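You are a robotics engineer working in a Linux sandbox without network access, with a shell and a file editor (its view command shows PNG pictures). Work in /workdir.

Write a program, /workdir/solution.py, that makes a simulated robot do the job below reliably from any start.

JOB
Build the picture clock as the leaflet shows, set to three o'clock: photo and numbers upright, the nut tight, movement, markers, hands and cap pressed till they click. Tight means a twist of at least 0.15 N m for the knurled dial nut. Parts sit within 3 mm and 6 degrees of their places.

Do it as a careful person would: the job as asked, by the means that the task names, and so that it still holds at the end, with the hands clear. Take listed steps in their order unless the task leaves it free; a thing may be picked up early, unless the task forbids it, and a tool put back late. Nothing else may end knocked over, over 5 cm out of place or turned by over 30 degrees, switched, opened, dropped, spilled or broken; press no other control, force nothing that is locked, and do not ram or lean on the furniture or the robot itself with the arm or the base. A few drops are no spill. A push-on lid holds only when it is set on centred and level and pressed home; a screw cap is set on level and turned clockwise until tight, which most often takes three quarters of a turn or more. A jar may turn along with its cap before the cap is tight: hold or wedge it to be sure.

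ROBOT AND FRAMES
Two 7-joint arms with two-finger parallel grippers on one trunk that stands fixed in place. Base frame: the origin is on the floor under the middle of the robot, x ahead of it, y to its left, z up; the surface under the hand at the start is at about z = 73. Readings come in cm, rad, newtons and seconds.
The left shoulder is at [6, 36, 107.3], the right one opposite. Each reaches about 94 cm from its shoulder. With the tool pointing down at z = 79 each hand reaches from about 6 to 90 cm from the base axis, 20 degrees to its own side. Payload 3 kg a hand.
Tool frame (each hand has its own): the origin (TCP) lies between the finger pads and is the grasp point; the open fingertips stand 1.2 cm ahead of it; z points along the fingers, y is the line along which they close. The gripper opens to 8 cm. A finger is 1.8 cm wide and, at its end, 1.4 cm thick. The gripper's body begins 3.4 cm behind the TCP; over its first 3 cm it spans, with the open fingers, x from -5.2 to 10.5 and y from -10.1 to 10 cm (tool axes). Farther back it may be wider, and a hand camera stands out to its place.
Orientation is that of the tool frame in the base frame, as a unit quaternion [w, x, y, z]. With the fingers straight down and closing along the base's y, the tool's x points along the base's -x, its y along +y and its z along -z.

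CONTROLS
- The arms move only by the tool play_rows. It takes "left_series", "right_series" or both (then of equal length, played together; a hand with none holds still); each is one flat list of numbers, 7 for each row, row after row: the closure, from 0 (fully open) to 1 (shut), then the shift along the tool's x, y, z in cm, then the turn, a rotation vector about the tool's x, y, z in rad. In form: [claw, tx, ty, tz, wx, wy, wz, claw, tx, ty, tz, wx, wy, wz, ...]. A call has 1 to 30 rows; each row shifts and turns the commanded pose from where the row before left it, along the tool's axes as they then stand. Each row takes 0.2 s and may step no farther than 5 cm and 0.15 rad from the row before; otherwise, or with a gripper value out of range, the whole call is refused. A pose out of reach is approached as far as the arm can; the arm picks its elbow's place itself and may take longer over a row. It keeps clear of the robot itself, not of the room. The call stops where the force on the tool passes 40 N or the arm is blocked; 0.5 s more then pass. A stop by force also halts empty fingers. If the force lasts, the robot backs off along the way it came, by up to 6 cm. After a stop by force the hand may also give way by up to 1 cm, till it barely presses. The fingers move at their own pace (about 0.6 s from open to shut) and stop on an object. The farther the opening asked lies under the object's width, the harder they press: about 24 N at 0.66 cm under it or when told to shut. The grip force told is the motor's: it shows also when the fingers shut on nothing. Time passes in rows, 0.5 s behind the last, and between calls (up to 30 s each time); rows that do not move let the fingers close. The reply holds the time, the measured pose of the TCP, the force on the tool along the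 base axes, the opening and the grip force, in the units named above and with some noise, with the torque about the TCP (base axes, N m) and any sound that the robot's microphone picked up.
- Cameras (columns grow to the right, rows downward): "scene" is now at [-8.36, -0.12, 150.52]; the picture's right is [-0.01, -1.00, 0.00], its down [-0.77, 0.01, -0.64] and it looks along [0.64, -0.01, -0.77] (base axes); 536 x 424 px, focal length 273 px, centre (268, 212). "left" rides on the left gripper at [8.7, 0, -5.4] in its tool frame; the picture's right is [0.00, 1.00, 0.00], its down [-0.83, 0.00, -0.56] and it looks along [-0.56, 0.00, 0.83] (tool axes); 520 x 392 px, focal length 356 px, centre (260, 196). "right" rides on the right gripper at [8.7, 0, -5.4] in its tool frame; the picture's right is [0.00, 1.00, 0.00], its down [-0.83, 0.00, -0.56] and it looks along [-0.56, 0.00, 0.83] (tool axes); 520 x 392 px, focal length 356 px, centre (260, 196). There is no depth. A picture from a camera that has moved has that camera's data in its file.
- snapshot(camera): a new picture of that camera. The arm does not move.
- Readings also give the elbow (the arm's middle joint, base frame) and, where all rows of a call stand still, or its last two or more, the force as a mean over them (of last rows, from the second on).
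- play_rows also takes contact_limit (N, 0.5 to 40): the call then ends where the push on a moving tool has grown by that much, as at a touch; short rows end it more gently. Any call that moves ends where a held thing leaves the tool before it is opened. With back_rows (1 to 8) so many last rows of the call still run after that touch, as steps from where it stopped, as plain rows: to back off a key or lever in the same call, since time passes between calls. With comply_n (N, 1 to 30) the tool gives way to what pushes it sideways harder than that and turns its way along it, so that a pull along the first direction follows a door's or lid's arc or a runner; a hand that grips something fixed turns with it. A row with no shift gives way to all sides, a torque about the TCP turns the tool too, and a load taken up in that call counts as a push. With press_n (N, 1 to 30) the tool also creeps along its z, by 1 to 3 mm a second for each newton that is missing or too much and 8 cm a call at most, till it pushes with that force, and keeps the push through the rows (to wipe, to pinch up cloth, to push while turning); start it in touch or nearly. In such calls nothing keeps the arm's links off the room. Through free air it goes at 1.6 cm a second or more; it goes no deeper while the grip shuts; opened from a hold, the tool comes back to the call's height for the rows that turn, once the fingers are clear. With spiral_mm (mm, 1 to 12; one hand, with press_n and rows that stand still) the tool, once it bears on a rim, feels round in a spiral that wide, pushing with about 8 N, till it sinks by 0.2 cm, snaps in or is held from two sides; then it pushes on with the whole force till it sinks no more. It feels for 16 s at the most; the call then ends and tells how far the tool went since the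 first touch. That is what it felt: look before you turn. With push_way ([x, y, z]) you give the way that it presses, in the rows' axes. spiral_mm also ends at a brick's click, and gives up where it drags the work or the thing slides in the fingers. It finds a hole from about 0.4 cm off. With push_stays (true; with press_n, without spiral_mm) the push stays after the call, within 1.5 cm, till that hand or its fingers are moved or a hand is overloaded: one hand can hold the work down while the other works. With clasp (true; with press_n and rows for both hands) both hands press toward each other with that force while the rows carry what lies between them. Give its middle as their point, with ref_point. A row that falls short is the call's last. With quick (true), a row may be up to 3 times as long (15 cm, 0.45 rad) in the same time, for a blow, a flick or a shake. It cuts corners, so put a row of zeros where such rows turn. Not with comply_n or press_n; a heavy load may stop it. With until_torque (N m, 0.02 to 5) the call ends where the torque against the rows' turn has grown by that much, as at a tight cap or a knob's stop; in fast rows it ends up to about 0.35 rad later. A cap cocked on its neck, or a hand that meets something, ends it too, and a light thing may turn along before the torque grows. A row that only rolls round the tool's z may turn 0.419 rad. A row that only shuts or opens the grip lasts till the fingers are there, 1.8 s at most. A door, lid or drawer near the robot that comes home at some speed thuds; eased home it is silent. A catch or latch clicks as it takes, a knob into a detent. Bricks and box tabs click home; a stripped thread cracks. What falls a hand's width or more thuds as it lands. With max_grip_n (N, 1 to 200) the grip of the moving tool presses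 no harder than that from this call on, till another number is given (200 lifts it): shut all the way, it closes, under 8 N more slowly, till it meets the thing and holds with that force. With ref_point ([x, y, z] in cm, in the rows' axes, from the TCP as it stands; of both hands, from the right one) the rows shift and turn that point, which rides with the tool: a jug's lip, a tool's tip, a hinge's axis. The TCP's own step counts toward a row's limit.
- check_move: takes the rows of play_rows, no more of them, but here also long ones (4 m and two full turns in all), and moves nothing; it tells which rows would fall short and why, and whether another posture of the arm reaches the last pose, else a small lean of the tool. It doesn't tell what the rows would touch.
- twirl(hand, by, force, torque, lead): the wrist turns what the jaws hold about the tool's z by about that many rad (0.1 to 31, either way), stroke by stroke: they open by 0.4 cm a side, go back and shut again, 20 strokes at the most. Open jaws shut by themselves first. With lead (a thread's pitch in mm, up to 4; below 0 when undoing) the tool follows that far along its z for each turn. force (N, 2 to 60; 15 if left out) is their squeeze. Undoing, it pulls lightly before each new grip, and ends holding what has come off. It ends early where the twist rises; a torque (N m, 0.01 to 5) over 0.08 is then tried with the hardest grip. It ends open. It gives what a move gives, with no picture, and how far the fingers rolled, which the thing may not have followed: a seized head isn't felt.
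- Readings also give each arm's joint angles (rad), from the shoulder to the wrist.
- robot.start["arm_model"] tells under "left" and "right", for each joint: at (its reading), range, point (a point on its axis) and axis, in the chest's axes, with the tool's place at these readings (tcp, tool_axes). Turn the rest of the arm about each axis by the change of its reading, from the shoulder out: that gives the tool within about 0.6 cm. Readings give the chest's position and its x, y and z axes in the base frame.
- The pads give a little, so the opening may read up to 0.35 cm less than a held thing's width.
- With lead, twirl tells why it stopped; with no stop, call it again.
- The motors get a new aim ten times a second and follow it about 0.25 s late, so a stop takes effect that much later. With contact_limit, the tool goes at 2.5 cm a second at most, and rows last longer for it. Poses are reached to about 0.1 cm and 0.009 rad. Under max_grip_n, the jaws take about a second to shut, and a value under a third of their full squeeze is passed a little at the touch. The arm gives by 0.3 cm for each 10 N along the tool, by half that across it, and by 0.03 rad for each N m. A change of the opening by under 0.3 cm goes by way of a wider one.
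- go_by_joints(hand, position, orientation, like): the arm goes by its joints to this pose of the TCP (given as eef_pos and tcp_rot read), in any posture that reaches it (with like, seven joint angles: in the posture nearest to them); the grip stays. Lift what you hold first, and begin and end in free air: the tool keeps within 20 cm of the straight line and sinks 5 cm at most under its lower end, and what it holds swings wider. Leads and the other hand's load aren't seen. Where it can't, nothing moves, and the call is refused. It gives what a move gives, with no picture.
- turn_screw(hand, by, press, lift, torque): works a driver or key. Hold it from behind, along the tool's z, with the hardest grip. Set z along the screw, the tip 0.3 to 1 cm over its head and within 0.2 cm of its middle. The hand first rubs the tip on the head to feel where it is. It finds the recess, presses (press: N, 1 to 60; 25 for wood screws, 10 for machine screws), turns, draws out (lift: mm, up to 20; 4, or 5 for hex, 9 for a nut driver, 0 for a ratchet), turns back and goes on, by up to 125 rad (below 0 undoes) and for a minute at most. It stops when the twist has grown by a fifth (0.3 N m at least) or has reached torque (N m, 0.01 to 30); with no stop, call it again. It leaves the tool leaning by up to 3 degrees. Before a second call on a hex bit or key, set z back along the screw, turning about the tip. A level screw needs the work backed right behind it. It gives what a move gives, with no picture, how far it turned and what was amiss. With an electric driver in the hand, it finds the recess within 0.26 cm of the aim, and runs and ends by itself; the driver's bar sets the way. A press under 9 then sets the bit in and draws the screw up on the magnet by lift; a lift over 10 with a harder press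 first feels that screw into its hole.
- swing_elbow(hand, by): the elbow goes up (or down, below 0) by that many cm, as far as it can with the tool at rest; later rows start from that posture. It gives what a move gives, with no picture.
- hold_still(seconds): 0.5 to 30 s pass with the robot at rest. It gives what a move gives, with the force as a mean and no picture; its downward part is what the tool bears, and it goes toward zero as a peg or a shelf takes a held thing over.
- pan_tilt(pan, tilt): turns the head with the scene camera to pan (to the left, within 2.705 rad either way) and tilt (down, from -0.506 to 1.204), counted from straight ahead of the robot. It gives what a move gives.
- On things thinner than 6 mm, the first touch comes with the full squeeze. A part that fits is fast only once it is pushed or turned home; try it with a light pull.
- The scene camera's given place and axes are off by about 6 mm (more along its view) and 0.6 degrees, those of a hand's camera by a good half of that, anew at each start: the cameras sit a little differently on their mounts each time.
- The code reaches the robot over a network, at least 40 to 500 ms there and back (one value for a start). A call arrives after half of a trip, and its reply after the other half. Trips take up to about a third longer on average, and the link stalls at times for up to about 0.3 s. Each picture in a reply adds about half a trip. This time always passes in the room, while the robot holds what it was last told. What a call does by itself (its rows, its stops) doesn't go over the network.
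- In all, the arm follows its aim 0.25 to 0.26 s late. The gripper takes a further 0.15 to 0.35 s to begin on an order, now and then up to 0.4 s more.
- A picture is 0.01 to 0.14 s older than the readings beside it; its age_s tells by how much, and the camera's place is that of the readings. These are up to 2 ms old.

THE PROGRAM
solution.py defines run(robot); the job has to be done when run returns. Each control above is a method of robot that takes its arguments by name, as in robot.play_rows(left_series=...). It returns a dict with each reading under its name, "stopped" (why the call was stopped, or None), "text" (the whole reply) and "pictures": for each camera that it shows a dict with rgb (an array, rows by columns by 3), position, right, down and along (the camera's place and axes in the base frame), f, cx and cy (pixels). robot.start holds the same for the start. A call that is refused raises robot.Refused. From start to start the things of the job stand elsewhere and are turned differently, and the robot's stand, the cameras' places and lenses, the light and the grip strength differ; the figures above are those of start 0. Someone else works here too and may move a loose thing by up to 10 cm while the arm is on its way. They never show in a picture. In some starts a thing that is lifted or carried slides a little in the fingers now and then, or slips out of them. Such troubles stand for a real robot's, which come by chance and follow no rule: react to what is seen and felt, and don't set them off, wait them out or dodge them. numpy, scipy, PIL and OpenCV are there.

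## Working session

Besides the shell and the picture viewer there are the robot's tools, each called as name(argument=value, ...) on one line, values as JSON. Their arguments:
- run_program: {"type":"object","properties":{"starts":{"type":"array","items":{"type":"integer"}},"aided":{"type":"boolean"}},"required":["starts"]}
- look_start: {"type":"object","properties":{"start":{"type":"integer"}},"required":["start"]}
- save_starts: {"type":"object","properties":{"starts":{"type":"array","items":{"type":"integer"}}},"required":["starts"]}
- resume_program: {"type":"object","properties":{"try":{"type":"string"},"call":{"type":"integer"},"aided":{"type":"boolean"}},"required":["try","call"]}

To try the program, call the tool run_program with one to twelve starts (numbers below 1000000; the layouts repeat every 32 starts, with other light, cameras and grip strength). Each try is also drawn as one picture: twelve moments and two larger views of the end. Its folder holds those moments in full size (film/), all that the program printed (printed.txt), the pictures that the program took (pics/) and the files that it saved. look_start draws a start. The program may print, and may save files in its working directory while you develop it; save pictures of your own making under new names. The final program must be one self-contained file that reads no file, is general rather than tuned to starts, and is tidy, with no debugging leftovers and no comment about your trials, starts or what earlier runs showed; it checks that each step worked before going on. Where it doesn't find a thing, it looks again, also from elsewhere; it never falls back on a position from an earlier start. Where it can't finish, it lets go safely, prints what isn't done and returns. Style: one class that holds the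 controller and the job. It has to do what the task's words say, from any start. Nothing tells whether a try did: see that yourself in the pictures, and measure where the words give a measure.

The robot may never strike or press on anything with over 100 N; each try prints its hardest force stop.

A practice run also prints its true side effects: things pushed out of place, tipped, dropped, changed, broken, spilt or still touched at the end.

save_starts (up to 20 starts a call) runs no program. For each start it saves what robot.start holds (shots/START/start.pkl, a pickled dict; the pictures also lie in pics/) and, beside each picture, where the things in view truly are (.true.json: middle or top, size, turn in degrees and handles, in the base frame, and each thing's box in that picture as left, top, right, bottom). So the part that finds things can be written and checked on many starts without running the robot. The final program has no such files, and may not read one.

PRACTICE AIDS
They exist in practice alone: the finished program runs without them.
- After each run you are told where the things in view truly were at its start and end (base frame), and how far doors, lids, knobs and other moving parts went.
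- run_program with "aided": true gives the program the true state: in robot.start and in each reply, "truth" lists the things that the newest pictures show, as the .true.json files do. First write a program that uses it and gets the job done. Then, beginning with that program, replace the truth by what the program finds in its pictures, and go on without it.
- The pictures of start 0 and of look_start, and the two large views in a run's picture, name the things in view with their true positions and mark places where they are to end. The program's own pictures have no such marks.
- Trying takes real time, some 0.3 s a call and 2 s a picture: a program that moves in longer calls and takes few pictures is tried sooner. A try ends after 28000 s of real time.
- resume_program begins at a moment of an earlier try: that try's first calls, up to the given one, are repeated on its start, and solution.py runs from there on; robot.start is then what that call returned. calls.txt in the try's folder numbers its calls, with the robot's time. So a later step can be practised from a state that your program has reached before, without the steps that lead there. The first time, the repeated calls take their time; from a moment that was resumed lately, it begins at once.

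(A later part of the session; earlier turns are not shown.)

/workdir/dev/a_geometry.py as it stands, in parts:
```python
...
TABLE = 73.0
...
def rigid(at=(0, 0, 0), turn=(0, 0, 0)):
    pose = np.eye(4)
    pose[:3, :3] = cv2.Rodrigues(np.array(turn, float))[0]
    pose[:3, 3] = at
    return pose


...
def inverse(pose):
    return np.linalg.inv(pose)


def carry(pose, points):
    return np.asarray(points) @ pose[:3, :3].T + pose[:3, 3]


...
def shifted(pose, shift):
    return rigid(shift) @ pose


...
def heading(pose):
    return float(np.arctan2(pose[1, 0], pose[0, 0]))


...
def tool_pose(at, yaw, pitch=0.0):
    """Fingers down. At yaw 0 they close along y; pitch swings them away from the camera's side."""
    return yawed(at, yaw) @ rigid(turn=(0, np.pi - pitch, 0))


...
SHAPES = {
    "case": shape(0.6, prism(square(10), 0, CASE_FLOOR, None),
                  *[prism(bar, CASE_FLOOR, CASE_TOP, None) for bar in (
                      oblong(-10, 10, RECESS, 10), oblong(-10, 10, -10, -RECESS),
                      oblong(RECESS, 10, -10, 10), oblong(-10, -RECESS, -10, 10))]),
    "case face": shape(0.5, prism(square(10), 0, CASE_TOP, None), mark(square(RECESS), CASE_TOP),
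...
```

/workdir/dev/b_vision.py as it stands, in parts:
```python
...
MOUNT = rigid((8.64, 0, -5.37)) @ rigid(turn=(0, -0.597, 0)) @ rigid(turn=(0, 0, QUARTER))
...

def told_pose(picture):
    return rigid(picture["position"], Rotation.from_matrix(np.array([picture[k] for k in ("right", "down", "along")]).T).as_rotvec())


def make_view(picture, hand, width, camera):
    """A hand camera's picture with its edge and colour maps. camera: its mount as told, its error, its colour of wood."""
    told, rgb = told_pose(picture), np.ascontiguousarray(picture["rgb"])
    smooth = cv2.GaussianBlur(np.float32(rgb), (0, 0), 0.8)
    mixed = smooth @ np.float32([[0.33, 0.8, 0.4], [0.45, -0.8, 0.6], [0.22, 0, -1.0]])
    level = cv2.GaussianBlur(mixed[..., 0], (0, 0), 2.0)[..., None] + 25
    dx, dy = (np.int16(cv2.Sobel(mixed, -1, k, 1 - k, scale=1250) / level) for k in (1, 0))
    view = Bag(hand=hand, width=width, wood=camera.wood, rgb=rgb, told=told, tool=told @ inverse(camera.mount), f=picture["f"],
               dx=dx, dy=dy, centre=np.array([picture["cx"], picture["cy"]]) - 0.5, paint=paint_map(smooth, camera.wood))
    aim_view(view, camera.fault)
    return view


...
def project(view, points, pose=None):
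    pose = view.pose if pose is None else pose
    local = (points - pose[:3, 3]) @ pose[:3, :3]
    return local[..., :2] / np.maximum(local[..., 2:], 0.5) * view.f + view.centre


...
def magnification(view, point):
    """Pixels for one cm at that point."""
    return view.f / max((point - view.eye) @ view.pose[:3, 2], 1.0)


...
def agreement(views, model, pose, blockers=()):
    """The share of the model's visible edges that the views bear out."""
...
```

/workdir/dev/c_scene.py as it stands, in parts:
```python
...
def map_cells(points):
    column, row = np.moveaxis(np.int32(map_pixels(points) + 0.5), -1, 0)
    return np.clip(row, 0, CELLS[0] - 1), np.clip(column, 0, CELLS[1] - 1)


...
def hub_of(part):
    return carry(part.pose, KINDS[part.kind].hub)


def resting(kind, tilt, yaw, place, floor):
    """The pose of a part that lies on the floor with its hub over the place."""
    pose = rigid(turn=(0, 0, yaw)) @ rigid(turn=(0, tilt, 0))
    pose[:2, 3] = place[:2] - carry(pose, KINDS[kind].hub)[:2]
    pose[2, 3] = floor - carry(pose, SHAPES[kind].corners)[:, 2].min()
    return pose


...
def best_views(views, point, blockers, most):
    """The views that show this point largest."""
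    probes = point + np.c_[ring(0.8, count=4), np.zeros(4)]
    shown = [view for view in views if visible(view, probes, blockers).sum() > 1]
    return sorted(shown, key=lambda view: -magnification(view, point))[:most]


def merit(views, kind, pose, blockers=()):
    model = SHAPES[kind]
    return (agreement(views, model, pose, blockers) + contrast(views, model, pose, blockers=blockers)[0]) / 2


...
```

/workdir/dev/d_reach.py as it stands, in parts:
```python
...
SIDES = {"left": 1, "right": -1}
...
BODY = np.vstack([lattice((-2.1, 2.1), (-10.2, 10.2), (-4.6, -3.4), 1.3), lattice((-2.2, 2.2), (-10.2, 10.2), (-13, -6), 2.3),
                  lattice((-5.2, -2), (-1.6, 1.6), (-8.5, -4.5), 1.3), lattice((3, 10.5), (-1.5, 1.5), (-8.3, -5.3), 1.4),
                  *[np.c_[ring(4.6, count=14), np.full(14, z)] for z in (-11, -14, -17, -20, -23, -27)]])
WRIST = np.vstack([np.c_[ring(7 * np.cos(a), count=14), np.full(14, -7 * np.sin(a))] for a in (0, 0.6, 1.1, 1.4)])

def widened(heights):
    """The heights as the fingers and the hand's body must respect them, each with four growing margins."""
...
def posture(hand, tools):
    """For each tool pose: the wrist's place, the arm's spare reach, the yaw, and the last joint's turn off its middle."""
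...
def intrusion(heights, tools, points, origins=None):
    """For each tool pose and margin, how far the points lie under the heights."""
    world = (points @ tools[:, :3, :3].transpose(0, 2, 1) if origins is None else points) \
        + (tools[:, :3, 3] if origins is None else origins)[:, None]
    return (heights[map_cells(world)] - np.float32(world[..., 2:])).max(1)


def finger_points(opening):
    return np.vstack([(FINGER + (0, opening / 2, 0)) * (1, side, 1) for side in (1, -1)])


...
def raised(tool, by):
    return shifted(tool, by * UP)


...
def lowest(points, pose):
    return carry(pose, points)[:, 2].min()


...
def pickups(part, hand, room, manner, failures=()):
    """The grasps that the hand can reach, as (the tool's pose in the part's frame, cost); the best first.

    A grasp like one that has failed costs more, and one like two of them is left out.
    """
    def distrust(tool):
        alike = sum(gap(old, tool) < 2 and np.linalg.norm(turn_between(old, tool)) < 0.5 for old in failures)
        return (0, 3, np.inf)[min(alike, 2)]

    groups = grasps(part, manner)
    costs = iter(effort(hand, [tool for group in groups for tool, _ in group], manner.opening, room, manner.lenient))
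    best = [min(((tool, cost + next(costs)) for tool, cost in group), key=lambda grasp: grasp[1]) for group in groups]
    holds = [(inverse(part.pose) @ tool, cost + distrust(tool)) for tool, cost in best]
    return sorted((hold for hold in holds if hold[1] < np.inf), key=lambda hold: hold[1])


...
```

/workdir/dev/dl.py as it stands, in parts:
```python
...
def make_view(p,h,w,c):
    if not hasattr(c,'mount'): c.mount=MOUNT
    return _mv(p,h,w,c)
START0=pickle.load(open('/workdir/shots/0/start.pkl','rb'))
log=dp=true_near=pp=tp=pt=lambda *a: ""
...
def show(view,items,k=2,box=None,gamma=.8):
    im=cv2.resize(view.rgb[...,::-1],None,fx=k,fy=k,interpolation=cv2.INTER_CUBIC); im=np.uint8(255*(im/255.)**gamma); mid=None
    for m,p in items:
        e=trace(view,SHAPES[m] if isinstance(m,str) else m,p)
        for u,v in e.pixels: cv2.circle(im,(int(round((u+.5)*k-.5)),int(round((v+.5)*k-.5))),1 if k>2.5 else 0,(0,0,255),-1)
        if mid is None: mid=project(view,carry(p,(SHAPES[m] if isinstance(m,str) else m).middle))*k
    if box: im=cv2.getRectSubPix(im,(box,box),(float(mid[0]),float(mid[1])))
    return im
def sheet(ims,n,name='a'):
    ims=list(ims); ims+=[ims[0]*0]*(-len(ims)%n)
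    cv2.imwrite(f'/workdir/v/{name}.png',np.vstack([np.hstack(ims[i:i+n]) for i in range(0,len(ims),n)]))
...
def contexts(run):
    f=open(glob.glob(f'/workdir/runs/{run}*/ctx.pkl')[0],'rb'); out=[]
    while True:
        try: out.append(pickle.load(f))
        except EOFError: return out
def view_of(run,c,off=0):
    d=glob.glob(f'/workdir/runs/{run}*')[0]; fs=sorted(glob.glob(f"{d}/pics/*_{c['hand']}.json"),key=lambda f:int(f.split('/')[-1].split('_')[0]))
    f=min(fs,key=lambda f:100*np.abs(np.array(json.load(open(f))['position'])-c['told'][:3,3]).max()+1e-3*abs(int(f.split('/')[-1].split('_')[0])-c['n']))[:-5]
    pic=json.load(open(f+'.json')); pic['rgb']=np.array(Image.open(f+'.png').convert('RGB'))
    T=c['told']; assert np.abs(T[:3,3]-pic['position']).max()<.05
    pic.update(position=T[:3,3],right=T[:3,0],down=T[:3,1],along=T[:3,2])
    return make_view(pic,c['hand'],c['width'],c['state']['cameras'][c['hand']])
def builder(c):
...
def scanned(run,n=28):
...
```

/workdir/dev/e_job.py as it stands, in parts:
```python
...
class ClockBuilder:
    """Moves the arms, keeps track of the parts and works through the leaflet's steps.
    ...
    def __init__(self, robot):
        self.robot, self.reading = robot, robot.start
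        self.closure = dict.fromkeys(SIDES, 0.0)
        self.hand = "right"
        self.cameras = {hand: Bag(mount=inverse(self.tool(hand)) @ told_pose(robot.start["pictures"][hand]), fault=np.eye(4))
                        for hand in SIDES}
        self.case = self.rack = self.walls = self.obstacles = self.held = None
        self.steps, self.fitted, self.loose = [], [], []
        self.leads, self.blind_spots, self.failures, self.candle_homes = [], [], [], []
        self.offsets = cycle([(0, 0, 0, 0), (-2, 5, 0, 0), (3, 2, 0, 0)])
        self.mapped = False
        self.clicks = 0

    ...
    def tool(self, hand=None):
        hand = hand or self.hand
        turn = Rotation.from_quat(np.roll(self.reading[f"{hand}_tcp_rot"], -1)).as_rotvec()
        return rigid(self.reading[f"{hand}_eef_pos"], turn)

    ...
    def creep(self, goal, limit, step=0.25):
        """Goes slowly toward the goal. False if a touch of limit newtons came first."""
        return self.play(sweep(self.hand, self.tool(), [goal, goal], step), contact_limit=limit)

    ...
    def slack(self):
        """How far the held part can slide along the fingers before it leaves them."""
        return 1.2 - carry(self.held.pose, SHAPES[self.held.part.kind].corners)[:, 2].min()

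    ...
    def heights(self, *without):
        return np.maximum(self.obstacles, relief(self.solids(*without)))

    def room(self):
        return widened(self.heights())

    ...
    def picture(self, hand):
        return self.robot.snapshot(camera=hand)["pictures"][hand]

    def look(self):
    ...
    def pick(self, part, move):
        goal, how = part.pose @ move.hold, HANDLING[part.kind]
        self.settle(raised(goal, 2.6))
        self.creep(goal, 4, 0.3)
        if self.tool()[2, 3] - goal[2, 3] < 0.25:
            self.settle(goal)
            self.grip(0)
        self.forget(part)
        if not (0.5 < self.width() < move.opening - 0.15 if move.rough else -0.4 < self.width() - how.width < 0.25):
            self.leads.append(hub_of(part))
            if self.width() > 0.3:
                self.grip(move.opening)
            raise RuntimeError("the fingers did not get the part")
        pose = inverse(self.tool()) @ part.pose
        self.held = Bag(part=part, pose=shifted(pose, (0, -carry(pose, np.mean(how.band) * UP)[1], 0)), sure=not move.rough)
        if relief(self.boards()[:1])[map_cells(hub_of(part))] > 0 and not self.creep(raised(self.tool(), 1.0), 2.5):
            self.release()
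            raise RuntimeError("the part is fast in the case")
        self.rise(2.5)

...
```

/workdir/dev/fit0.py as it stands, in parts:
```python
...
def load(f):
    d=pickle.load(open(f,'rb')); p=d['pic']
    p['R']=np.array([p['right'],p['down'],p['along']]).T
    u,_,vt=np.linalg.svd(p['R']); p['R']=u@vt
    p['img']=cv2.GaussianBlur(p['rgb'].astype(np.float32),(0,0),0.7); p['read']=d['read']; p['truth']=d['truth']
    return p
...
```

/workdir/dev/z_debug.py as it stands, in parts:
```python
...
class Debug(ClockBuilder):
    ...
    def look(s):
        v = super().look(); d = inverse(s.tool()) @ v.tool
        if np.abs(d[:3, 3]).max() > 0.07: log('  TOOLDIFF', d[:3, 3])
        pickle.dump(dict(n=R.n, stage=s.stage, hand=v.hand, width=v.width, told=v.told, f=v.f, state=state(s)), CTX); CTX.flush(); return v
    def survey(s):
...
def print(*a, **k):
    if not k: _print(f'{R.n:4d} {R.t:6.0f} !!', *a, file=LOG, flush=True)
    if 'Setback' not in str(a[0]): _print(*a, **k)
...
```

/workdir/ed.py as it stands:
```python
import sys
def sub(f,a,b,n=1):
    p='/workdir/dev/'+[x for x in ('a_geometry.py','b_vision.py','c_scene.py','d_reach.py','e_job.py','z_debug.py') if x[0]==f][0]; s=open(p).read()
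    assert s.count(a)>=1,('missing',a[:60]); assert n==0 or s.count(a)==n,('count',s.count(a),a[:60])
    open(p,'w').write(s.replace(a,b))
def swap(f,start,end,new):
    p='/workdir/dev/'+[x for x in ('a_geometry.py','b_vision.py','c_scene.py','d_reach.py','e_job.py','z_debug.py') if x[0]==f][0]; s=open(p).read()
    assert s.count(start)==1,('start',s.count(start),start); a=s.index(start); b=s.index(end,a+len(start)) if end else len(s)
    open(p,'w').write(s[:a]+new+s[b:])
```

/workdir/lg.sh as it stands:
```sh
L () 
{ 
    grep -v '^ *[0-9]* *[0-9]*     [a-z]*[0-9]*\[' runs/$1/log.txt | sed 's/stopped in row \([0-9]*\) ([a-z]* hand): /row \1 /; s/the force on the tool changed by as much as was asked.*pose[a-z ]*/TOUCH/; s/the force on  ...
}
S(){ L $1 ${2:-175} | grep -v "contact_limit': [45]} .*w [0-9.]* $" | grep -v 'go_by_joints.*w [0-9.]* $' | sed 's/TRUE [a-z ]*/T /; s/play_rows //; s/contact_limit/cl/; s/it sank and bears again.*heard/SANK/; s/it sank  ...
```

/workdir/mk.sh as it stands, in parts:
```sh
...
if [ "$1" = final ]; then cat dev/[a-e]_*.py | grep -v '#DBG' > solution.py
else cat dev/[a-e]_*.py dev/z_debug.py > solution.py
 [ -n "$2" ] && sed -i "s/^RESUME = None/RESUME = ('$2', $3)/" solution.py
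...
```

```bash
cd /workdir; cat > dev/q41.py <<'E'
exec(open('/workdir/dev/dl.py').read())
for run in sys.argv[1:]:
    D={int(l.split()[0]):np.array(l.split('[')[1].split(']')[0].split(),float) for l in open(f'/workdir/runs/{run}/log.txt') if 'TOOLDIFF' in l}
    C=contexts(run)
    for h in SIDES:
        cs=[c for c in C if c['hand']==h and c['n'] in D]
        if len(cs)<5: continue
        m=cs[0]['state']['cameras'][h].mount
        T=np.array([c['told']@inverse(m) for c in cs]); d=np.array([D[c['n']] for c in cs])
        A=np.vstack([np.c_[t[:3,:3].T,np.eye(3)] for t in T]); x=np.linalg.lstsq(np.vstack([A,.03*np.eye(6)]),np.r_[d.ravel(),np.zeros(6)],rcond=None)[0]
        print(run,h,len(cs),'mount',m[:3,3],'base',x[:3],'tool',x[3:],'res',(A@x-d.ravel()).reshape(-1,3).std(0))
        if run.endswith('54'):
            for t,e,c in list(zip(T,d,cs))[:14]: print('   ',c['n'],c['stage'],t[:3,3],round(np.degrees(np.arctan2(-t[0,1],t[1,1]))),t[:3,:3]@e)
E
timeout 300 python dev/q41.py 028_start54 028_start104 028_start88 028_start67
```

```text
028_start54 left 52 mount [ 8.7  -0.08 -5.43] base [ 0.007 -0.061  0.075] tool [-0.044  0.083  0.075] res [0.018 0.016 0.016]
    47 survey [57.94  21.28  79.209] 157 [-0.043 -0.155 -0.02 ]
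    50 survey [58.181 21.473 79.078] -113 [ 0.058 -0.121  0.01 ]
    184 inspect [71.438 24.82  82.233] -149 [-0.013 -0.172  0.01 ]
    186 inspect [71.62  24.856 77.981] -149 [ 0.007 -0.17   0.   ]
    199 insert [62.295  3.854 79.578] 3 [0.077 0.054 0.01 ]
    210 inspect [75.517 38.081 82.639] -73 [ 0.108 -0.044 -0.052]
    212 inspect [75.816 37.853 78.218] -73 [ 0.108 -0.08   0.01 ]
    223 lay [38.632  6.802 78.25 ] -163 [-0.001 -0.136 -0.01 ]
    279 lay [39.461  7.246 78.604] -169 [ 0.046 -0.134 -0.008]
    323 inspect [71.444 10.846 82.228] -64 [ 0.098 -0.086 -0.01 ]
    325 inspect [71.419 10.704 77.957] -65 [ 0.066 -0.068  0.01 ]
    336 insert [70.354 -3.52  82.781] -87 [ 0.074 -0.086 -0.   ]
    340 insert [70.362 -3.828 79.622] -89 [ 0.102 -0.099  0.029]
    346 verify [70.164 -3.797 83.993] -90 [ 0.111 -0.109 -0.007]
028_start54 right 26 mount [ 8.58  0.02 -5.36] base [ 0.069 -0.004  0.004] tool [ 0.065 -0.018  0.032] res [0.025 0.014 0.016]
    68 survey [62.778 -3.58  80.131] 113 [ 0.111 -0.084 -0.03 ]
    71 survey [62.701 -3.695 80.053] -158 [ 0.143  0.048 -0.02 ]
    87 insert [62.816 -3.725 83.714] 139 [ 0.145 -0.047 -0.029]
    91 insert [62.87  -3.473 80.218] 139 [ 0.144 -0.033 -0.022]
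    99 verify [62.701 -3.507 82.537] 139 [ 0.115 -0.02  -0.05 ]
    178 verify [62.589 -3.98  83.965] 73 [ 0.087 -0.09  -0.03 ]
    236 inspect [39.004  6.859 82.289] 107 [ 0.106 -0.072 -0.01 ]
    238 inspect [39.11   7.045 77.864] 107 [ 0.074 -0.072 -0.01 ]
    292 inspect [39.079  6.876 81.861] 101 [ 0.102 -0.052 -0.039]
    294 inspect [39.238  7.035 78.063] 101 [ 0.123 -0.058 -0.029]
    434 inspect [47.045  1.832 82.51 ] 103 [ 0.11  -0.078 -0.02 ]
    436 inspect [47.369  1.89  77.649] 103 [ 0.09  -0.082 -0.02 ]
    446 insert [70.643 -7.823 82.986] 123 [ 0.124 -0.063 -0.05 ]
    450 insert [70.512 -8.124 79.495] 123 [ 0.126 -0.085 -0.02 ]
028_start104 left 25 mount [ 8.67  0.08 -5.42] base [-0.01   0.051  0.086] tool [-0.005 -0.08   0.095] res [0.016 0.012 0.016]
028_start104 right 16 mount [ 8.71 -0.02 -5.32] base [-0.049 -0.011 -0.015] tool [-0.048  0.033 -0.026] res [0.015 0.022 0.025]
028_start88 left 41 mount [ 8.6   0.04 -5.41] base [0.027 0.029 0.042] tool [ 0.069 -0.042  0.048] res [0.013 0.017 0.017]
028_start88 right 18 mount [ 8.71  0.02 -5.36] base [-0.037  0.038 -0.003] tool [-0.051 -0.02   0.02 ] res [0.012 0.017 0.015]
028_start67 left 12 mount [ 8.64  0.03 -5.4 ] base [0.01  0.056 0.049] tool [ 0.027 -0.035  0.022] res [0.009 0.01  0.015]
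028_start67 right 30 mount [ 8.73 -0.02 -5.34] base [-0.057  0.004  0.017] tool [-0.068  0.026  0.023] res [0.015 0.014 0.017]
```

```bash
cd /workdir; python - <<'E'
from ed import *
sub('b','''def told_pose(picture):
    return rigid(picture["position"], Rotation.from_matrix(np.array([picture[k] for k in ("right", "down", "along")]).T).as_rotvec())


''','')
sub('b','''camera: its mount as told, its error, its colour of wood."""
    told, rgb = told_pose(picture), np.ascontiguousarray(picture["rgb"])
''','''camera: the error of its mount, its colour of wood."""
    axes = Rotation.from_matrix(np.array([picture[k] for k in ("right", "down", "along")]).T)
    told, rgb = rigid(picture["position"], axes.as_rotvec()), np.ascontiguousarray(picture["rgb"])
''')
sub('b','tool=told @ inverse(camera.mount), ','tool=picture["tool"], ')
sub('e','''        self.cameras = {hand: Bag(mount=inverse(self.tool(hand)) @ told_pose(robot.start["pictures"][hand]), fault=np.eye(4))
                        for hand in SIDES}
''','''        self.cameras = {hand: Bag(fault=np.eye(4), wood=None) for hand in SIDES}
''')
sub('e','''        return self.robot.snapshot(camera=hand)["pictures"][hand]
''','''        return dict(self.robot.snapshot(camera=hand)["pictures"][hand], tool=self.tool(hand))
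''')
import re
s=open('dev/z_debug.py').read()
s=s.replace("""        v = super().look(); d = inverse(s.tool()) @ v.tool
        if np.abs(d[:3, 3]).max() > 0.07: log('  TOOLDIFF', d[:3, 3])
""","        v = super().look()\n").replace("told=v.told,","told=v.told, tool=v.tool,")
open('dev/z_debug.py','w').write(s)
s=open('dev/dl.py').read()
s=s.replace("    if not hasattr(c,'mount'): c.mount=MOUNT\n","    if 'tool' not in p: p=dict(p,tool=rigid(p['position'],Rotation.from_matrix(np.array([p[k] for k in ('right','down','along')]).T).as_rotvec())@inverse(MOUNT))\n")
s=s.replace("    return make_view(pic,c['hand']","    if 'tool' in c: pic['tool']=c['tool']\n    return make_view(pic,c['hand']")
open('dev/dl.py','w').write(s)
E
. lg.sh; S 028_start88 | grep -v "go_by_joints\|fits \|calib\|TOOLDIFF" | awk '($1>=72 && $1<=135) || ($1>=380 && $1<=445) || ($1>=575 && $1<=612)' | cut -c1-190
```

```text
  74    130   choose movement[54.87 -27.68 h148.1 l0.0] m0.77 right   final cost 0.0 open 2.4 [54.87 -27.68 76.20 y-2 p-0] -> [65.39 -4.98 76.70 y118 p-0]
  76    132   inspect None movement[55.08 -27.25 h153.3 l0.0] m0.11 d[0.21 0.43 0.  ] r[0.   0.   5.24] T [57.3, -22.5, 76.1] y156.0 t0
  76    132 !! Setback: the part is not where it was
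  76    132 FREE
  77    134 STEP movement real 296 cpu 57
  77    134   search [ 55.4  -26.63  73.8 ]
  83    142     new ['movement[57.03 -23.04 h156.0 l0.0] m0.80'] gone []
  84    142   choose movement[57.03 -23.04 h156.0 l0.0] m0.80 right   final cost 0.0 open 2.4 [57.03 -23.04 76.20 y6 p-0] -> [65.39 -4.98 76.70 y118 p-0]
  88    154   inspect True movement[57.16 -23.06 h155.8 l0.0] m0.76 d[ 0.13 -0.02  0.  ] r[ 0.    0.   -0.14] T [57.3, -22.5, 76.1] y156.0 t0
  94    163   picked w 1.16 elbow [26.73, -29.15, 131.7] [0.358, 0.475, -0.096, 2.281, 0.119, 0.391, 0.061]
  96    168   hold d[ 0.11  0.06 -0.07] r[0.03 0.58 0.61] agr 0.43->0.71 mid [64.5  -5.05 83.84] [65.23 -5.10 80.69 h-92.2 l0.7] T [64.6, -5.1, 83.8] y-92.0 
  96    168   case [65.38 -4.95 h-91.5 l0.0] d[-0.01  0.03  0.  ] r agr 0.72
 100    173   hold d[ 0.03 -0.   -0.02] r[0.16 0.18 0.04] agr 0.70->0.71 mid [64.59 -4.76 80.5 ] [65.29 -4.77 77.35 h-91.8 l0.3] T [64.7, -4.8, 80.4] y-91.0 
 100    173   case [65.37 -4.96 h-91.5 l0.0] d[-0.01 -0.01  0.  ] r agr 0.84
 104    180     {'cl': 3} pos [65.49, -4.98, 78.14] F [-1.2, 0.7, 0.3] w 1.16 row 10 TOUCH
 105    183     {'press_n': 20, 'spiral_mm': 2.5} pos [65.35, -4.88, 76.59] F [0.2, 0.0, 0.6] w 1.16 row 3 SANK
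 105    183   home True [0.04 0.00 0.58 h-0.5 l0.6] seat [0.00 0.00 0.50 h0.0 l0.0]
 108    186   case [65.37 -4.96 h-91.5 l0.0] d[ 0. -0.  0.] r[ 0.   agr 0.84
 108    186   verify movement d[ 0.01 -0.01  0.09] r[0.64 0.59 0.03] 0.7 T [64.7, -5.0, 76.7] y-92.0 t0
 108    186 STEP photo real 344 cpu 62
 112    197   choose photo0[40.09 -2.39 h-174.3 l0.0] m0.83 left   final cost 0.4 open 4.6 [40.09 -2.39 74.77 y-144 p-0] -> [65.37 -4.96 77.07 y-62 p-0]
 116    205   inspect True photo0[40.08 -2.33 h-174.3 l0.0] m0.89 d[-0.02  0.05  0.  ] r[ 0.    0.   -0.05] T [40.1, -2.4, 73.7] y-174.0 t0
 121    213 !! Setback: the fingers did not get the part
 121    213 FREE
 122    215 STEP photo real 366 cpu 65
 122    215   search [40.08 -2.33 73.4 ]
 128    223     new ['photo0[40.12 -2.35 h-174.3 l0.0] m0.89'] gone []
 129    223   choose photo0[40.12 -2.35 h-174.3 l0.0] m0.89 left   final cost 0.4 open 4.6 [40.12 -2.35 74.77 y-114 p-0] -> [65.37 -4.96 77.07 y-32 p-0]
 133    235   inspect True photo0[40.10 -2.36 h-174.3 l0.0] m0.87 d[-0.02 -0.01  0.  ] r[0. 0. 0.] T [40.1, -2.4, 73.7] y-174.0 t0
 381    819   choose stud[56.25 38.43 h1.6 l0.0] m0.70 left   final cost 2.9 open 2.8 [56.25 38.43 75.56 y-13 p-29] -> [60.55 -12.64 78.36 y-32 p-29]
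 385    826   inspect None stud[56.35 38.36 h1.6 l0.0] m0.15 d[ 0.1  -0.07  0.  ] r[0. 0. 0.] T [52.0, 39.5, 74.7] y-90.0 t0
 385    826 !! Setback: the part is not where it was
 385    826 FREE
 386    828 STEP stud 2 real 948 cpu 93
 386    828   search [56.35 38.36 74.25]
 394    841     new ['stud[56.24 38.40 h0.9 l0.0] m0.68'] gone []
 395    841   choose stud[61.15 35.93 h-2.5 l0.0] m0.68 left   final cost 2.9 open 2.8 [61.15 35.93 75.56 y-93 p29] -> [60.55 -12.64 78.36 y-152 p29]
 399    851   inspect True stud[61.09 35.93 h-2.5 l0.0] m0.64 d[-0.06  0.    0.  ] r[0. 0. 0.] T [61.1, 35.9, 73.8] y-3.0 t0
 408    864   picked w 1.45 elbow [29.34, 30.02, 129.39] [0.326, 0.578, -0.236, 2.124, -0.695, 0.609, -0.881]
 410    869   hold d[ 0.01  0.07 -0.13] r[-1.38 -0.05 -3.05] agr 0.34->0.75 mid [ 60.68 -12.15  81.57] [60.70 -12.18 80.73 h-60.4 l2.6] T [60.6, -12.2, 81.4
 410    869   case [65.39 -5.01 h-92.2 l0.0] d[0.03 0.01 0.  ] r[0. agr 0.84
 414    874   hold d[0.01 0.01 0.01] r[0.   0.02 0.13] agr 0.74->0.76 mid [ 60.64 -12.61  78.21] [60.63 -12.61 77.38 h-62.3 l0.3] T [60.6, -12.7, 78.1] y-64
 414    874   case [65.38 -5.04 h-92.2 l0.0] d[-0.   -0.03  0.  ] r agr 0.90
 418    880     {'cl': 3} pos [60.53, -12.73, 78.23] F [-0.6, -0.3, -1.5] w 1.44 row 8 TOUCH: snap
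 418    880   home True [7.85 -4.56 2.90 h30.1 l0.1] seat [7.80 -4.50 2.80 h0.0 l0.0]
 421    883   case [65.36 -5.00 h-92.3 l0.0] d[-0.02  0.04  0.  ] r agr 0.85
 421    883   verify stud 2 d[0.01 0.01 0.07] r[ 0.01 -0.04 -0.  ] 0.71 T [60.5, -12.7, 76.7] y-64.0 t0
 421    883 STEP stud 3 real 997 cpu 99
 422    883   choose stud[56.24 38.40 h0.9 l0.0] m0.68 left   final cost 6.1 open 2.8 [56.24 38.40 75.56 y-14 p-29] -> [72.97 -9.82 78.36 y-62 p-29]
 426    896   inspect None stud[56.41 38.32 h0.9 l0.0] m0.09 d[ 0.17 -0.08  0.  ] r[0. 0. 0.] T [52.0, 39.5, 74.7] y-90.0 t0
 426    896 !! Setback: the part is not where it was
 426    896 FREE
 427    898 STEP stud 3 real 1010 cpu 101
 427    898   search [56.41 38.32 74.25]
 435    911     new ['stud[56.23 38.41 h0.9 l0.0] m0.68'] gone []
 436    911   choose stud[56.23 38.41 h0.9 l0.0] m0.68 left   final cost 3.6 open 2.0 [56.43 38.38 75.52 y173 p20] -> [73.13 -9.95 78.32 y140 p20]
 440    924   inspect True stud[56.25 38.42 h0.9 l0.0] m0.81 d[0.01 0.01 0.  ] r[0. 0. 0.] T [56.2, 38.4, 73.8] y38.0 t0
 575   1148     {'cl': 3} pos [69.97, 2.65, 78.73] F [0.1, 0.4, 0.2] w 1.44 row 6 TOUCH
 576   1150     {'press_n': 12, 'spiral_mm': 2.5} pos [69.99, 2.63, 78.06] F [0.0, 0.1, -0.1] w 1.44 row 3 SANK
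 576   1150   home True [-7.86 4.48 2.78 h120.0 l0.3] seat [-7.80 4.50 2.80 h0.0 l0.0]
 579   1153   case [65.22 -5.00 h-91.8 l0.0] d[-0.09  0.05  0.  ] r agr 0.95
 579   1153   verify stud 7 d[-0.   -0.    0.04] r[-0.03  0.09  0.  ] 0.71 T [69.9, 2.6, 76.7] y-61.0 t0
 579   1153 STEP stud 8 real 1234 cpu 126
 580   1153   choose stud[49.36 18.00 74.67 h178.5 l180.0] m0.72 left   aside cost 8.6 open 2.8 [49.19 18.11 74.64 y-31 p-32] -> [42.43 0.05 74.59 y-121 p48]
 584   1173   inspect True stud[49.38 17.99 74.67 h178.5 l180.0] m0.78 d[ 0.01 -0.02  0.  ] r[0. 0. 0.] T [49.3, 18.0, 73.8] y-145.0 t180
 585   1175 !! Setback: the arm fell short
 585   1175 FREE
 586   1176 STEP stud 8 real 1266 cpu 142
 587   1176   check_move left hand would fall short: row 2 (row 2: joint 6 at its end (1 is at the shoulder); short by 1.5 cm and 0.0 rad; another posture of the arm reaches t
 588   1176   check_move left hand would fall short: row 2 (row 2: joint 6 at its end (1 is at the shoulder); short by 1.5 cm and 0.0 rad; another posture of the arm reaches t
 589   1176   check_move left hand would fall short: row 2 (row 2: joint 6 at its end (1 is at the shoulder); short by 1.5 cm and 0.0 rad; another posture of the arm reaches t
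 590   1176   check_move left hand would fall short: row 2 (row 2: joint 6 at its end (1 is at the shoulder); short by 1.5 cm and 0.0 rad; another posture of the arm reaches t
 594   1200   choose stud[49.38 17.99 74.67 h178.5 l180.0] m0.78 right   aside cost 9.3 open 2.8 [49.20 17.89 74.64 y29 p-32] -> [42.40 -0.06 74.59 y89 p48]
 598   1207   inspect True stud[49.34 18.02 74.67 h178.5 l180.0] m0.65 d[-0.04  0.03  0.  ] r[0. 0. 0.] T [49.3, 18.0, 73.8] y-145.0 t180
 607   1220   picked w 1.47 elbow [17.96, -9.59, 122.13] [1.255, 0.86, -0.422, 1.897, -0.464, -0.075, 1.028]
 607   1220   lay [42.40 0.00 74.40 h-164.3 l100.3]
 609   1226   hold d[-0.07  0.02  0.02] r[ 0.    0.13 -0.18] agr 0.64->0.70 mid [42.53 -0.74 77.4 ] [42.55 0.09 77.54 h-164.7 l99.8] T [42.6, -0.8, 77.5] y-
```

```bash
cd /workdir; . lg.sh; L 028_start88 | awk '($1>=116 && $1<=121)' | cut -c1-200; cat dev/q13.py; timeout 100 python dev/q13.py 028_start88 383 385 424 426 116 440
```

```text
 116    205   TOOLDIFF [ 0.12 -0.04 -0.02]
 116    205   inspect True photo0[40.08 -2.33 73.00 h-174.3 l0.0] m0.89 d[-0.02  0.05  0.  ] r[ 0.    0.   -0.05] TRUE lake photo dial [40.1, -2.4, 73.7] y-174.0 t0
 120    212     play_rows {'contact_limit': 4} pos [40.18, -2.18, 75.03] F [-0.4, -0.5, -0.4] w 4.63 
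 121    213 !! Setback: the fingers did not get the part
 121    213 FREE
exec(open('/workdir/dev/dl.py').read())
ims=[]
run=sys.argv[1]; ns=list(map(int,sys.argv[2:]))
for c in contexts(run):
    if c['n'] in ns:
        v=view_of(run,c); b=builder(c)
        if b.held: it=[(b.held.part.kind,v.tool@b.held.pose)]
        else:
            p=min(b.loose,key=lambda p:gap(p.pose,v.tool)); it=[(p.kind,p.pose)]
        ims.append(label(show(v,it,3,400,.6),c['n']))
sheet(ims,5)
```

View /workdir/v/a.png

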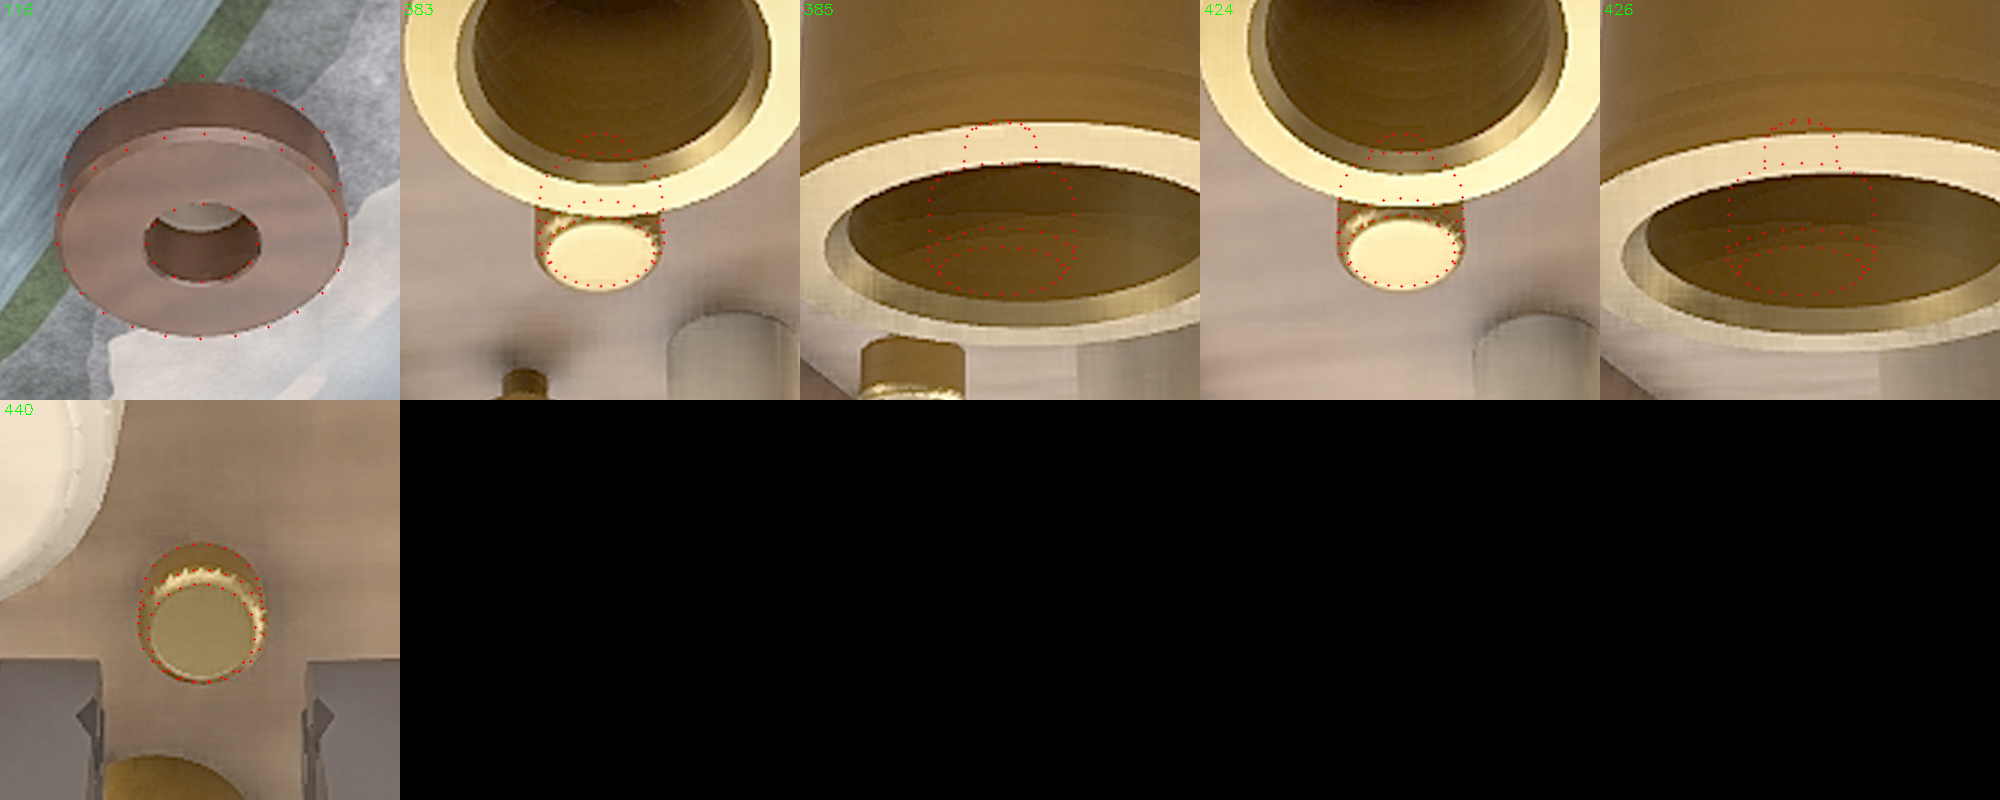

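```bash
cd /workdir; python - <<'E'
from ed import *
sub('d','''WRIST = np.vstack(''','''SIGHT = np.linspace((1.7, 0, -1.5), (8.6, 0, -7.5), 9)
WRIST = np.vstack(''')
sub('d','''    A grasp like one that has failed costs more, and one like two of them is left out.
''','''    A grasp costs more if the camera can't see the part from it or if one like it has failed. After two, it is left out.
''')
sub('d','''        return (0, 3, np.inf)[min(alike, 2)]
''','''        return (0, 3, np.inf)[min(alike, 2)] + 3 * (intrusion(room.fingers, tool[None], SIGHT)[0, 0] > 0)
''')
sub('e','''        self.creep(goal, 4, 0.3)
        if self.tool()[2, 3] - goal[2, 3] < 0.25:
''','''        untouched = self.creep(goal, 4, 0.3)
        if self.tool()[2, 3] - goal[2, 3] < (0.6 if untouched else 0.25):
''')
E
cat > dev/q42.py <<'E'
exec(open('/workdir/dev/dl.py').read())
np.set_printoptions(legacy='1.25')
run='028_start46'
st=pickle.load(open(f'runs/{run}/st/'+sorted(os.listdir(f'runs/{run}/st'),key=lambda f:int(f[:-4]))[-1],'rb'))
b=ClockBuilder(Bag(start=START0)); vars(b).update(st); b.walls,b.obstacles=map(np.float32,pickle.load(open(f'runs/{run}/maps71.pkl','rb')))
print([(p.kind,hub_of(p).round(1),round(np.degrees(heading(p.pose)))) for p in b.loose])
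p=[p for p in b.loose if p.kind=='hour' and p.merit>.44][0]
h=b.heights(p); room=widened(h)
print(h[map_cells(np.array([[x,-30] for x in range(84,100)]))].round(1)); print(h[map_cells(np.array([[96,y] for y in np.arange(-36,-30,.4)]))].round(1))
for name,pt_,z in (('hub',hub_of(p),.15),('blade',carry(p.pose,(2.6,0,0)),.15)):
  out=[]
  for yaw in np.radians(np.arange(-180,180,5)):
    for pitch in np.arange(-1,.7,.05):
      for roll in (0,-.1,.1,-.2,.2):
        t=tool_pose(pt_,yaw,pitch)@rigid(turn=(roll,0,0))
        F=finger_points(2.4 if name=='hub' else 0); t=raised(t,TABLE+z-lowest(F,t))
        t=shifted(t,np.r_[pt_[:2]-carry(t,(0,0,.6))[:2],0])
        out.append((yaw,pitch,roll,t))
  T=np.array([o[3] for o in out]); arm=posture('right',T); ok=np.flatnonzero((arm.slack>-.5)&(arm.twist<2.85))
  d=np.maximum(intrusion(room.body,T[ok],BODY),intrusion(room.body,T[ok],WRIST,arm.wrist[ok])); f=intrusion(room.fingers,T[ok],F)
  good=[(round(arm.slack[k],1),round(arm.twist[k],2),*np.degrees(out[k][:3]).round(),(d[i]<=0).sum(),(f[i]<=0).sum()) for i,k in enumerate(ok) if d[i,0]<=0 and f[i,0]<=0]
  print(name,len(ok),len(good)); [print('  ',g) for g in sorted(good,reverse=True)[:10]]; print('  noroll',sorted([g for g in good if g[4]==0],reverse=True)[:6])
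E
timeout 500 python dev/q42.py
```

```text
[('minute', array([ 81.7, -37.8,  73.4]), -131), ('minute', array([ 82.5, -29.6,  73.4]), 4), ('cap', array([ 66.9, -32.2,  73.5]), 2), ('minute', array([ 81.4, -13.8,  73.4]), -176), ('minute', array([ 81.2, -10.8,  73.4]), -176), ('minute', array([ 81.9, -20.4,  73.4]), -176), ('candle', array([61. , 29.5, 77. ]), 0), ('candle', array([70. , 29.5, 77. ]), 0)]Traceback (most recent call last):
  File "/workdir/dev/q42.py", line 7, in <module>
    p=[p for p in b.loose if p.kind=='hour' and p.merit>.44][0]
      ~~~~~~~~~~~~~~~~~~~~~~~~~~~~~~~~~~~~~~~~~~~~~~~~~~~~~~^^^
IndexError: list index out of range
```

```bash
cd /workdir; grep -v TOOLDIFF runs/028_start46/log.txt | awk '$1>=675' | grep -v "go_by\|calib" | cut -c1-250 | head -70; grep "  hour" runs/028_start46/log.txt | head -3
cat > dev/q43.py <<'E'
exec(open('/workdir/dev/dl.py').read())
V,b=scanned('028_start46'); p=resting('hour',0,np.radians(-120),np.array([93.7,-36.]),TABLE)
vs=best_views(V,p[:3,3],[],6); print(len(vs))
ims=[]
for v in vs:
    u=project(v,p[:3,3]); print(v.eye,u,magnification(v,p[:3,3]))
    a=show(v,[],3) ; c=lambda im: cv2.getRectSubPix(im,(300,300),(float(u[0]*3),float(u[1]*3)))
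    ims+=[c(np.uint8(255*(a/255.)**.6)),c(cv2.resize(v.paint[...,[0,1,2]],None,fx=3,fy=3))]
print(merit(vs,'hour',p),agreement(vs,SHAPES['hour'],p))
sheet(ims,6)
E
timeout 500 python dev/q43.py
```

```text
 675   1342     new [] gone []
 675   1342 SURVEY
 719   1387   case [62.77 -10.35 73.00 h-91.1 l0.0] rack [61.02 12.52 73.00 h-90.0 l0.0] cpu 48
 719   1387     minute[81.62 -37.80 73.00 h-130.8 l0.0] m0.90
 719   1387     minute[82.47 -29.63 73.00 h3.8 l0.0] m0.36
 719   1387     cap[66.93 -32.23 73.00 h1.7 l0.0] m0.55
 719   1387     candle[60.99 29.52 73.00 h0.0 l0.0] m0.65
 719   1387     candle[70.04 29.54 73.00 h0.0 l0.0] m0.62
 719   1387     minute[81.43 -13.75 73.00 h-175.7 l0.0] m0.38
 719   1387     minute[81.25 -10.82 73.00 h-175.8 l0.0] m0.36
 719   1387     minute[81.90 -20.36 73.00 h-176.3 l0.0] m0.37
 722   1421   choose minute[81.62 -37.80 73.00 h-130.8 l0.0] m0.90 right   aside cost 4.4 open 3.0 [81.62 -37.80 74.68 y94 p-29] -> [40.00 -0.00 74.68 y124 p-29]
 725   1429     play_rows {'contact_limit': 5} pos [81.74, -37.56, 77.28] F [0.0, 0.0, 0.4] w 2.99 
 726   1429   inspect True minute[81.59 -37.78 73.00 h-130.9 l0.0] m0.91 d[-0.03  0.02  0.  ] r[ 0.    0.   -0.11] TRUE long minute hand [83.6, -39.5, 73.4] y-131.0 t0
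 727   1431 STEP hour hand real 1537 cpu 218
 727   1431   search [ 89.8 -61.4]
 733   1470     new [] gone []
 733   1470   search [ 71.  -61.8]
 741   1486     new [] gone []
 741   1486   search [ 33.8 -55.8]
 741   1486     new [] gone []
 741   1486   search [ 73.6 -10.8]
 747   1495     new [] gone []
 747   1495 SURVEY
 791   1541   case [62.79 -10.36 73.00 h-91.1 l0.0] rack [61.02 12.52 73.00 h-90.0 l0.0] cpu 48
 791   1541     minute[81.59 -37.78 73.00 h-130.9 l0.0] m0.91
 791   1541     minute[82.47 -29.63 73.00 h3.8 l0.0] m0.36
 791   1541     cap[66.93 -32.23 73.00 h1.7 l0.0] m0.55
 791   1541     minute[81.43 -13.75 73.00 h-175.7 l0.0] m0.38
 791   1541     minute[81.25 -10.82 73.00 h-175.8 l0.0] m0.36
 791   1541     minute[81.90 -20.36 73.00 h-176.3 l0.0] m0.37
 791   1541     candle[61.00 29.53 73.00 h0.0 l0.0] m0.63
 791   1541     candle[70.00 29.53 73.00 h0.0 l0.0] m0.63
 794   1577   choose minute[81.59 -37.78 73.00 h-130.9 l0.0] m0.91 right   aside cost 3.6 open 3.0 [81.39 -37.79 74.55 y-176 p11] -> [39.82 0.09 74.55 y154 p11]
 797   1586     play_rows {'contact_limit': 5} pos [81.47, -37.79, 77.28] F [0.3, 0.1, 0.0] w 3.04 
 798   1586   inspect True minute[81.66 -37.81 73.00 h-131.0 l0.0] m0.81 d[ 0.06 -0.03  0.  ] r[ 0.    0.   -0.13] TRUE long minute hand [83.6, -39.5, 73.4] y-131.0 t0
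 799   1588 STEP hour hand real 1759 cpu 333
 799   1588   search [ 35.4 -57.4]
 808   1640     new [] gone []
 808   1640   search [34.  13.2]
 819   1663     new [] gone []
 819   1663   search [34.  -6.4]
 827   1681     new [] gone []
 827   1681   search [33.8 37.2]
 835   1696     new [] gone []
 835   1696 !! Gave up on hour hand: its part is not to be found within reach. Not done: hour hand, minute hand, cap.
 837   1704 END 266 MB real 1889 cpu 404
5
[ 57.903 -31.805 105.403] [ 29.436 231.976] 8.78142019462351
[ 58.067 -28.446 104.873] [396.157 281.233] 8.07892955582758
[ 58.027 -18.037 105.083] [327.774 316.575] 7.4635099278506605
[ 58.207  -8.147 104.773] [269.947 348.362] 7.02682273729459
[ 58.387   1.863 104.643] [218.064 375.609] 6.613380263005233
0.35452404438832047 0.3564588277576417
```

View /workdir/v/a.png

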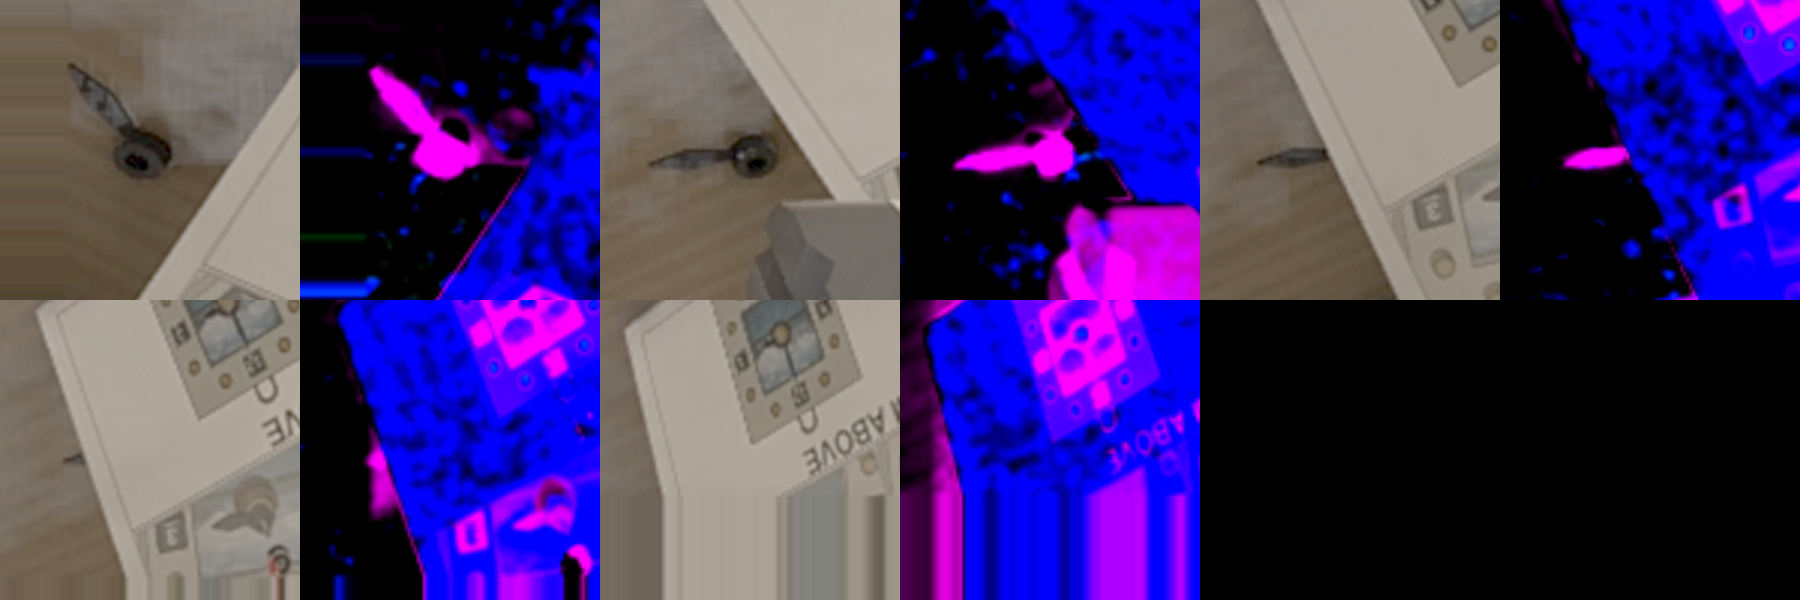

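```bash
cd /workdir; sed -i "s/^p=\[p for p in b.loose if p.kind=='hour'.*/p=new_part('hour',resting('hour',0,np.radians(-120),np.array([93.7,-36.]),TABLE),.8,1); b.loose=[q for q in b.loose if q.merit>.5 and q.kind!='minute']/; s/range(84,100)/range(80,100)/" dev/q42.py; timeout 500 python dev/q42.py
```

```text
[('minute', array([ 81.7, -37.8,  73.4]), -131), ('minute', array([ 82.5, -29.6,  73.4]), 4), ('cap', array([ 66.9, -32.2,  73.5]), 2), ('minute', array([ 81.4, -13.8,  73.4]), -176), ('minute', array([ 81.2, -10.8,  73.4]), -176), ('minute', array([ 81.9, -20.4,  73.4]), -176), ('candle', array([61. , 29.5, 77. ]), 0), ('candle', array([70. , 29.5, 77. ]), 0)]
[ 0.   0.   0.   3.2  6.2  9.2 12.3 15.3 18.3 21.3 24.4 27.4 28.  28.  28.  28.  28.  28.  28.  28. ]
[ 0.  0.  0.  0.  0.  0.  0.  0.  0. 28. 28. 28. 28. 28. 28.]
hub 902 0
  noroll []
blade 1384 1
   (-0.5, 2.76, -115.0, -43.0, -11.0, 1, 4)
  noroll []
```

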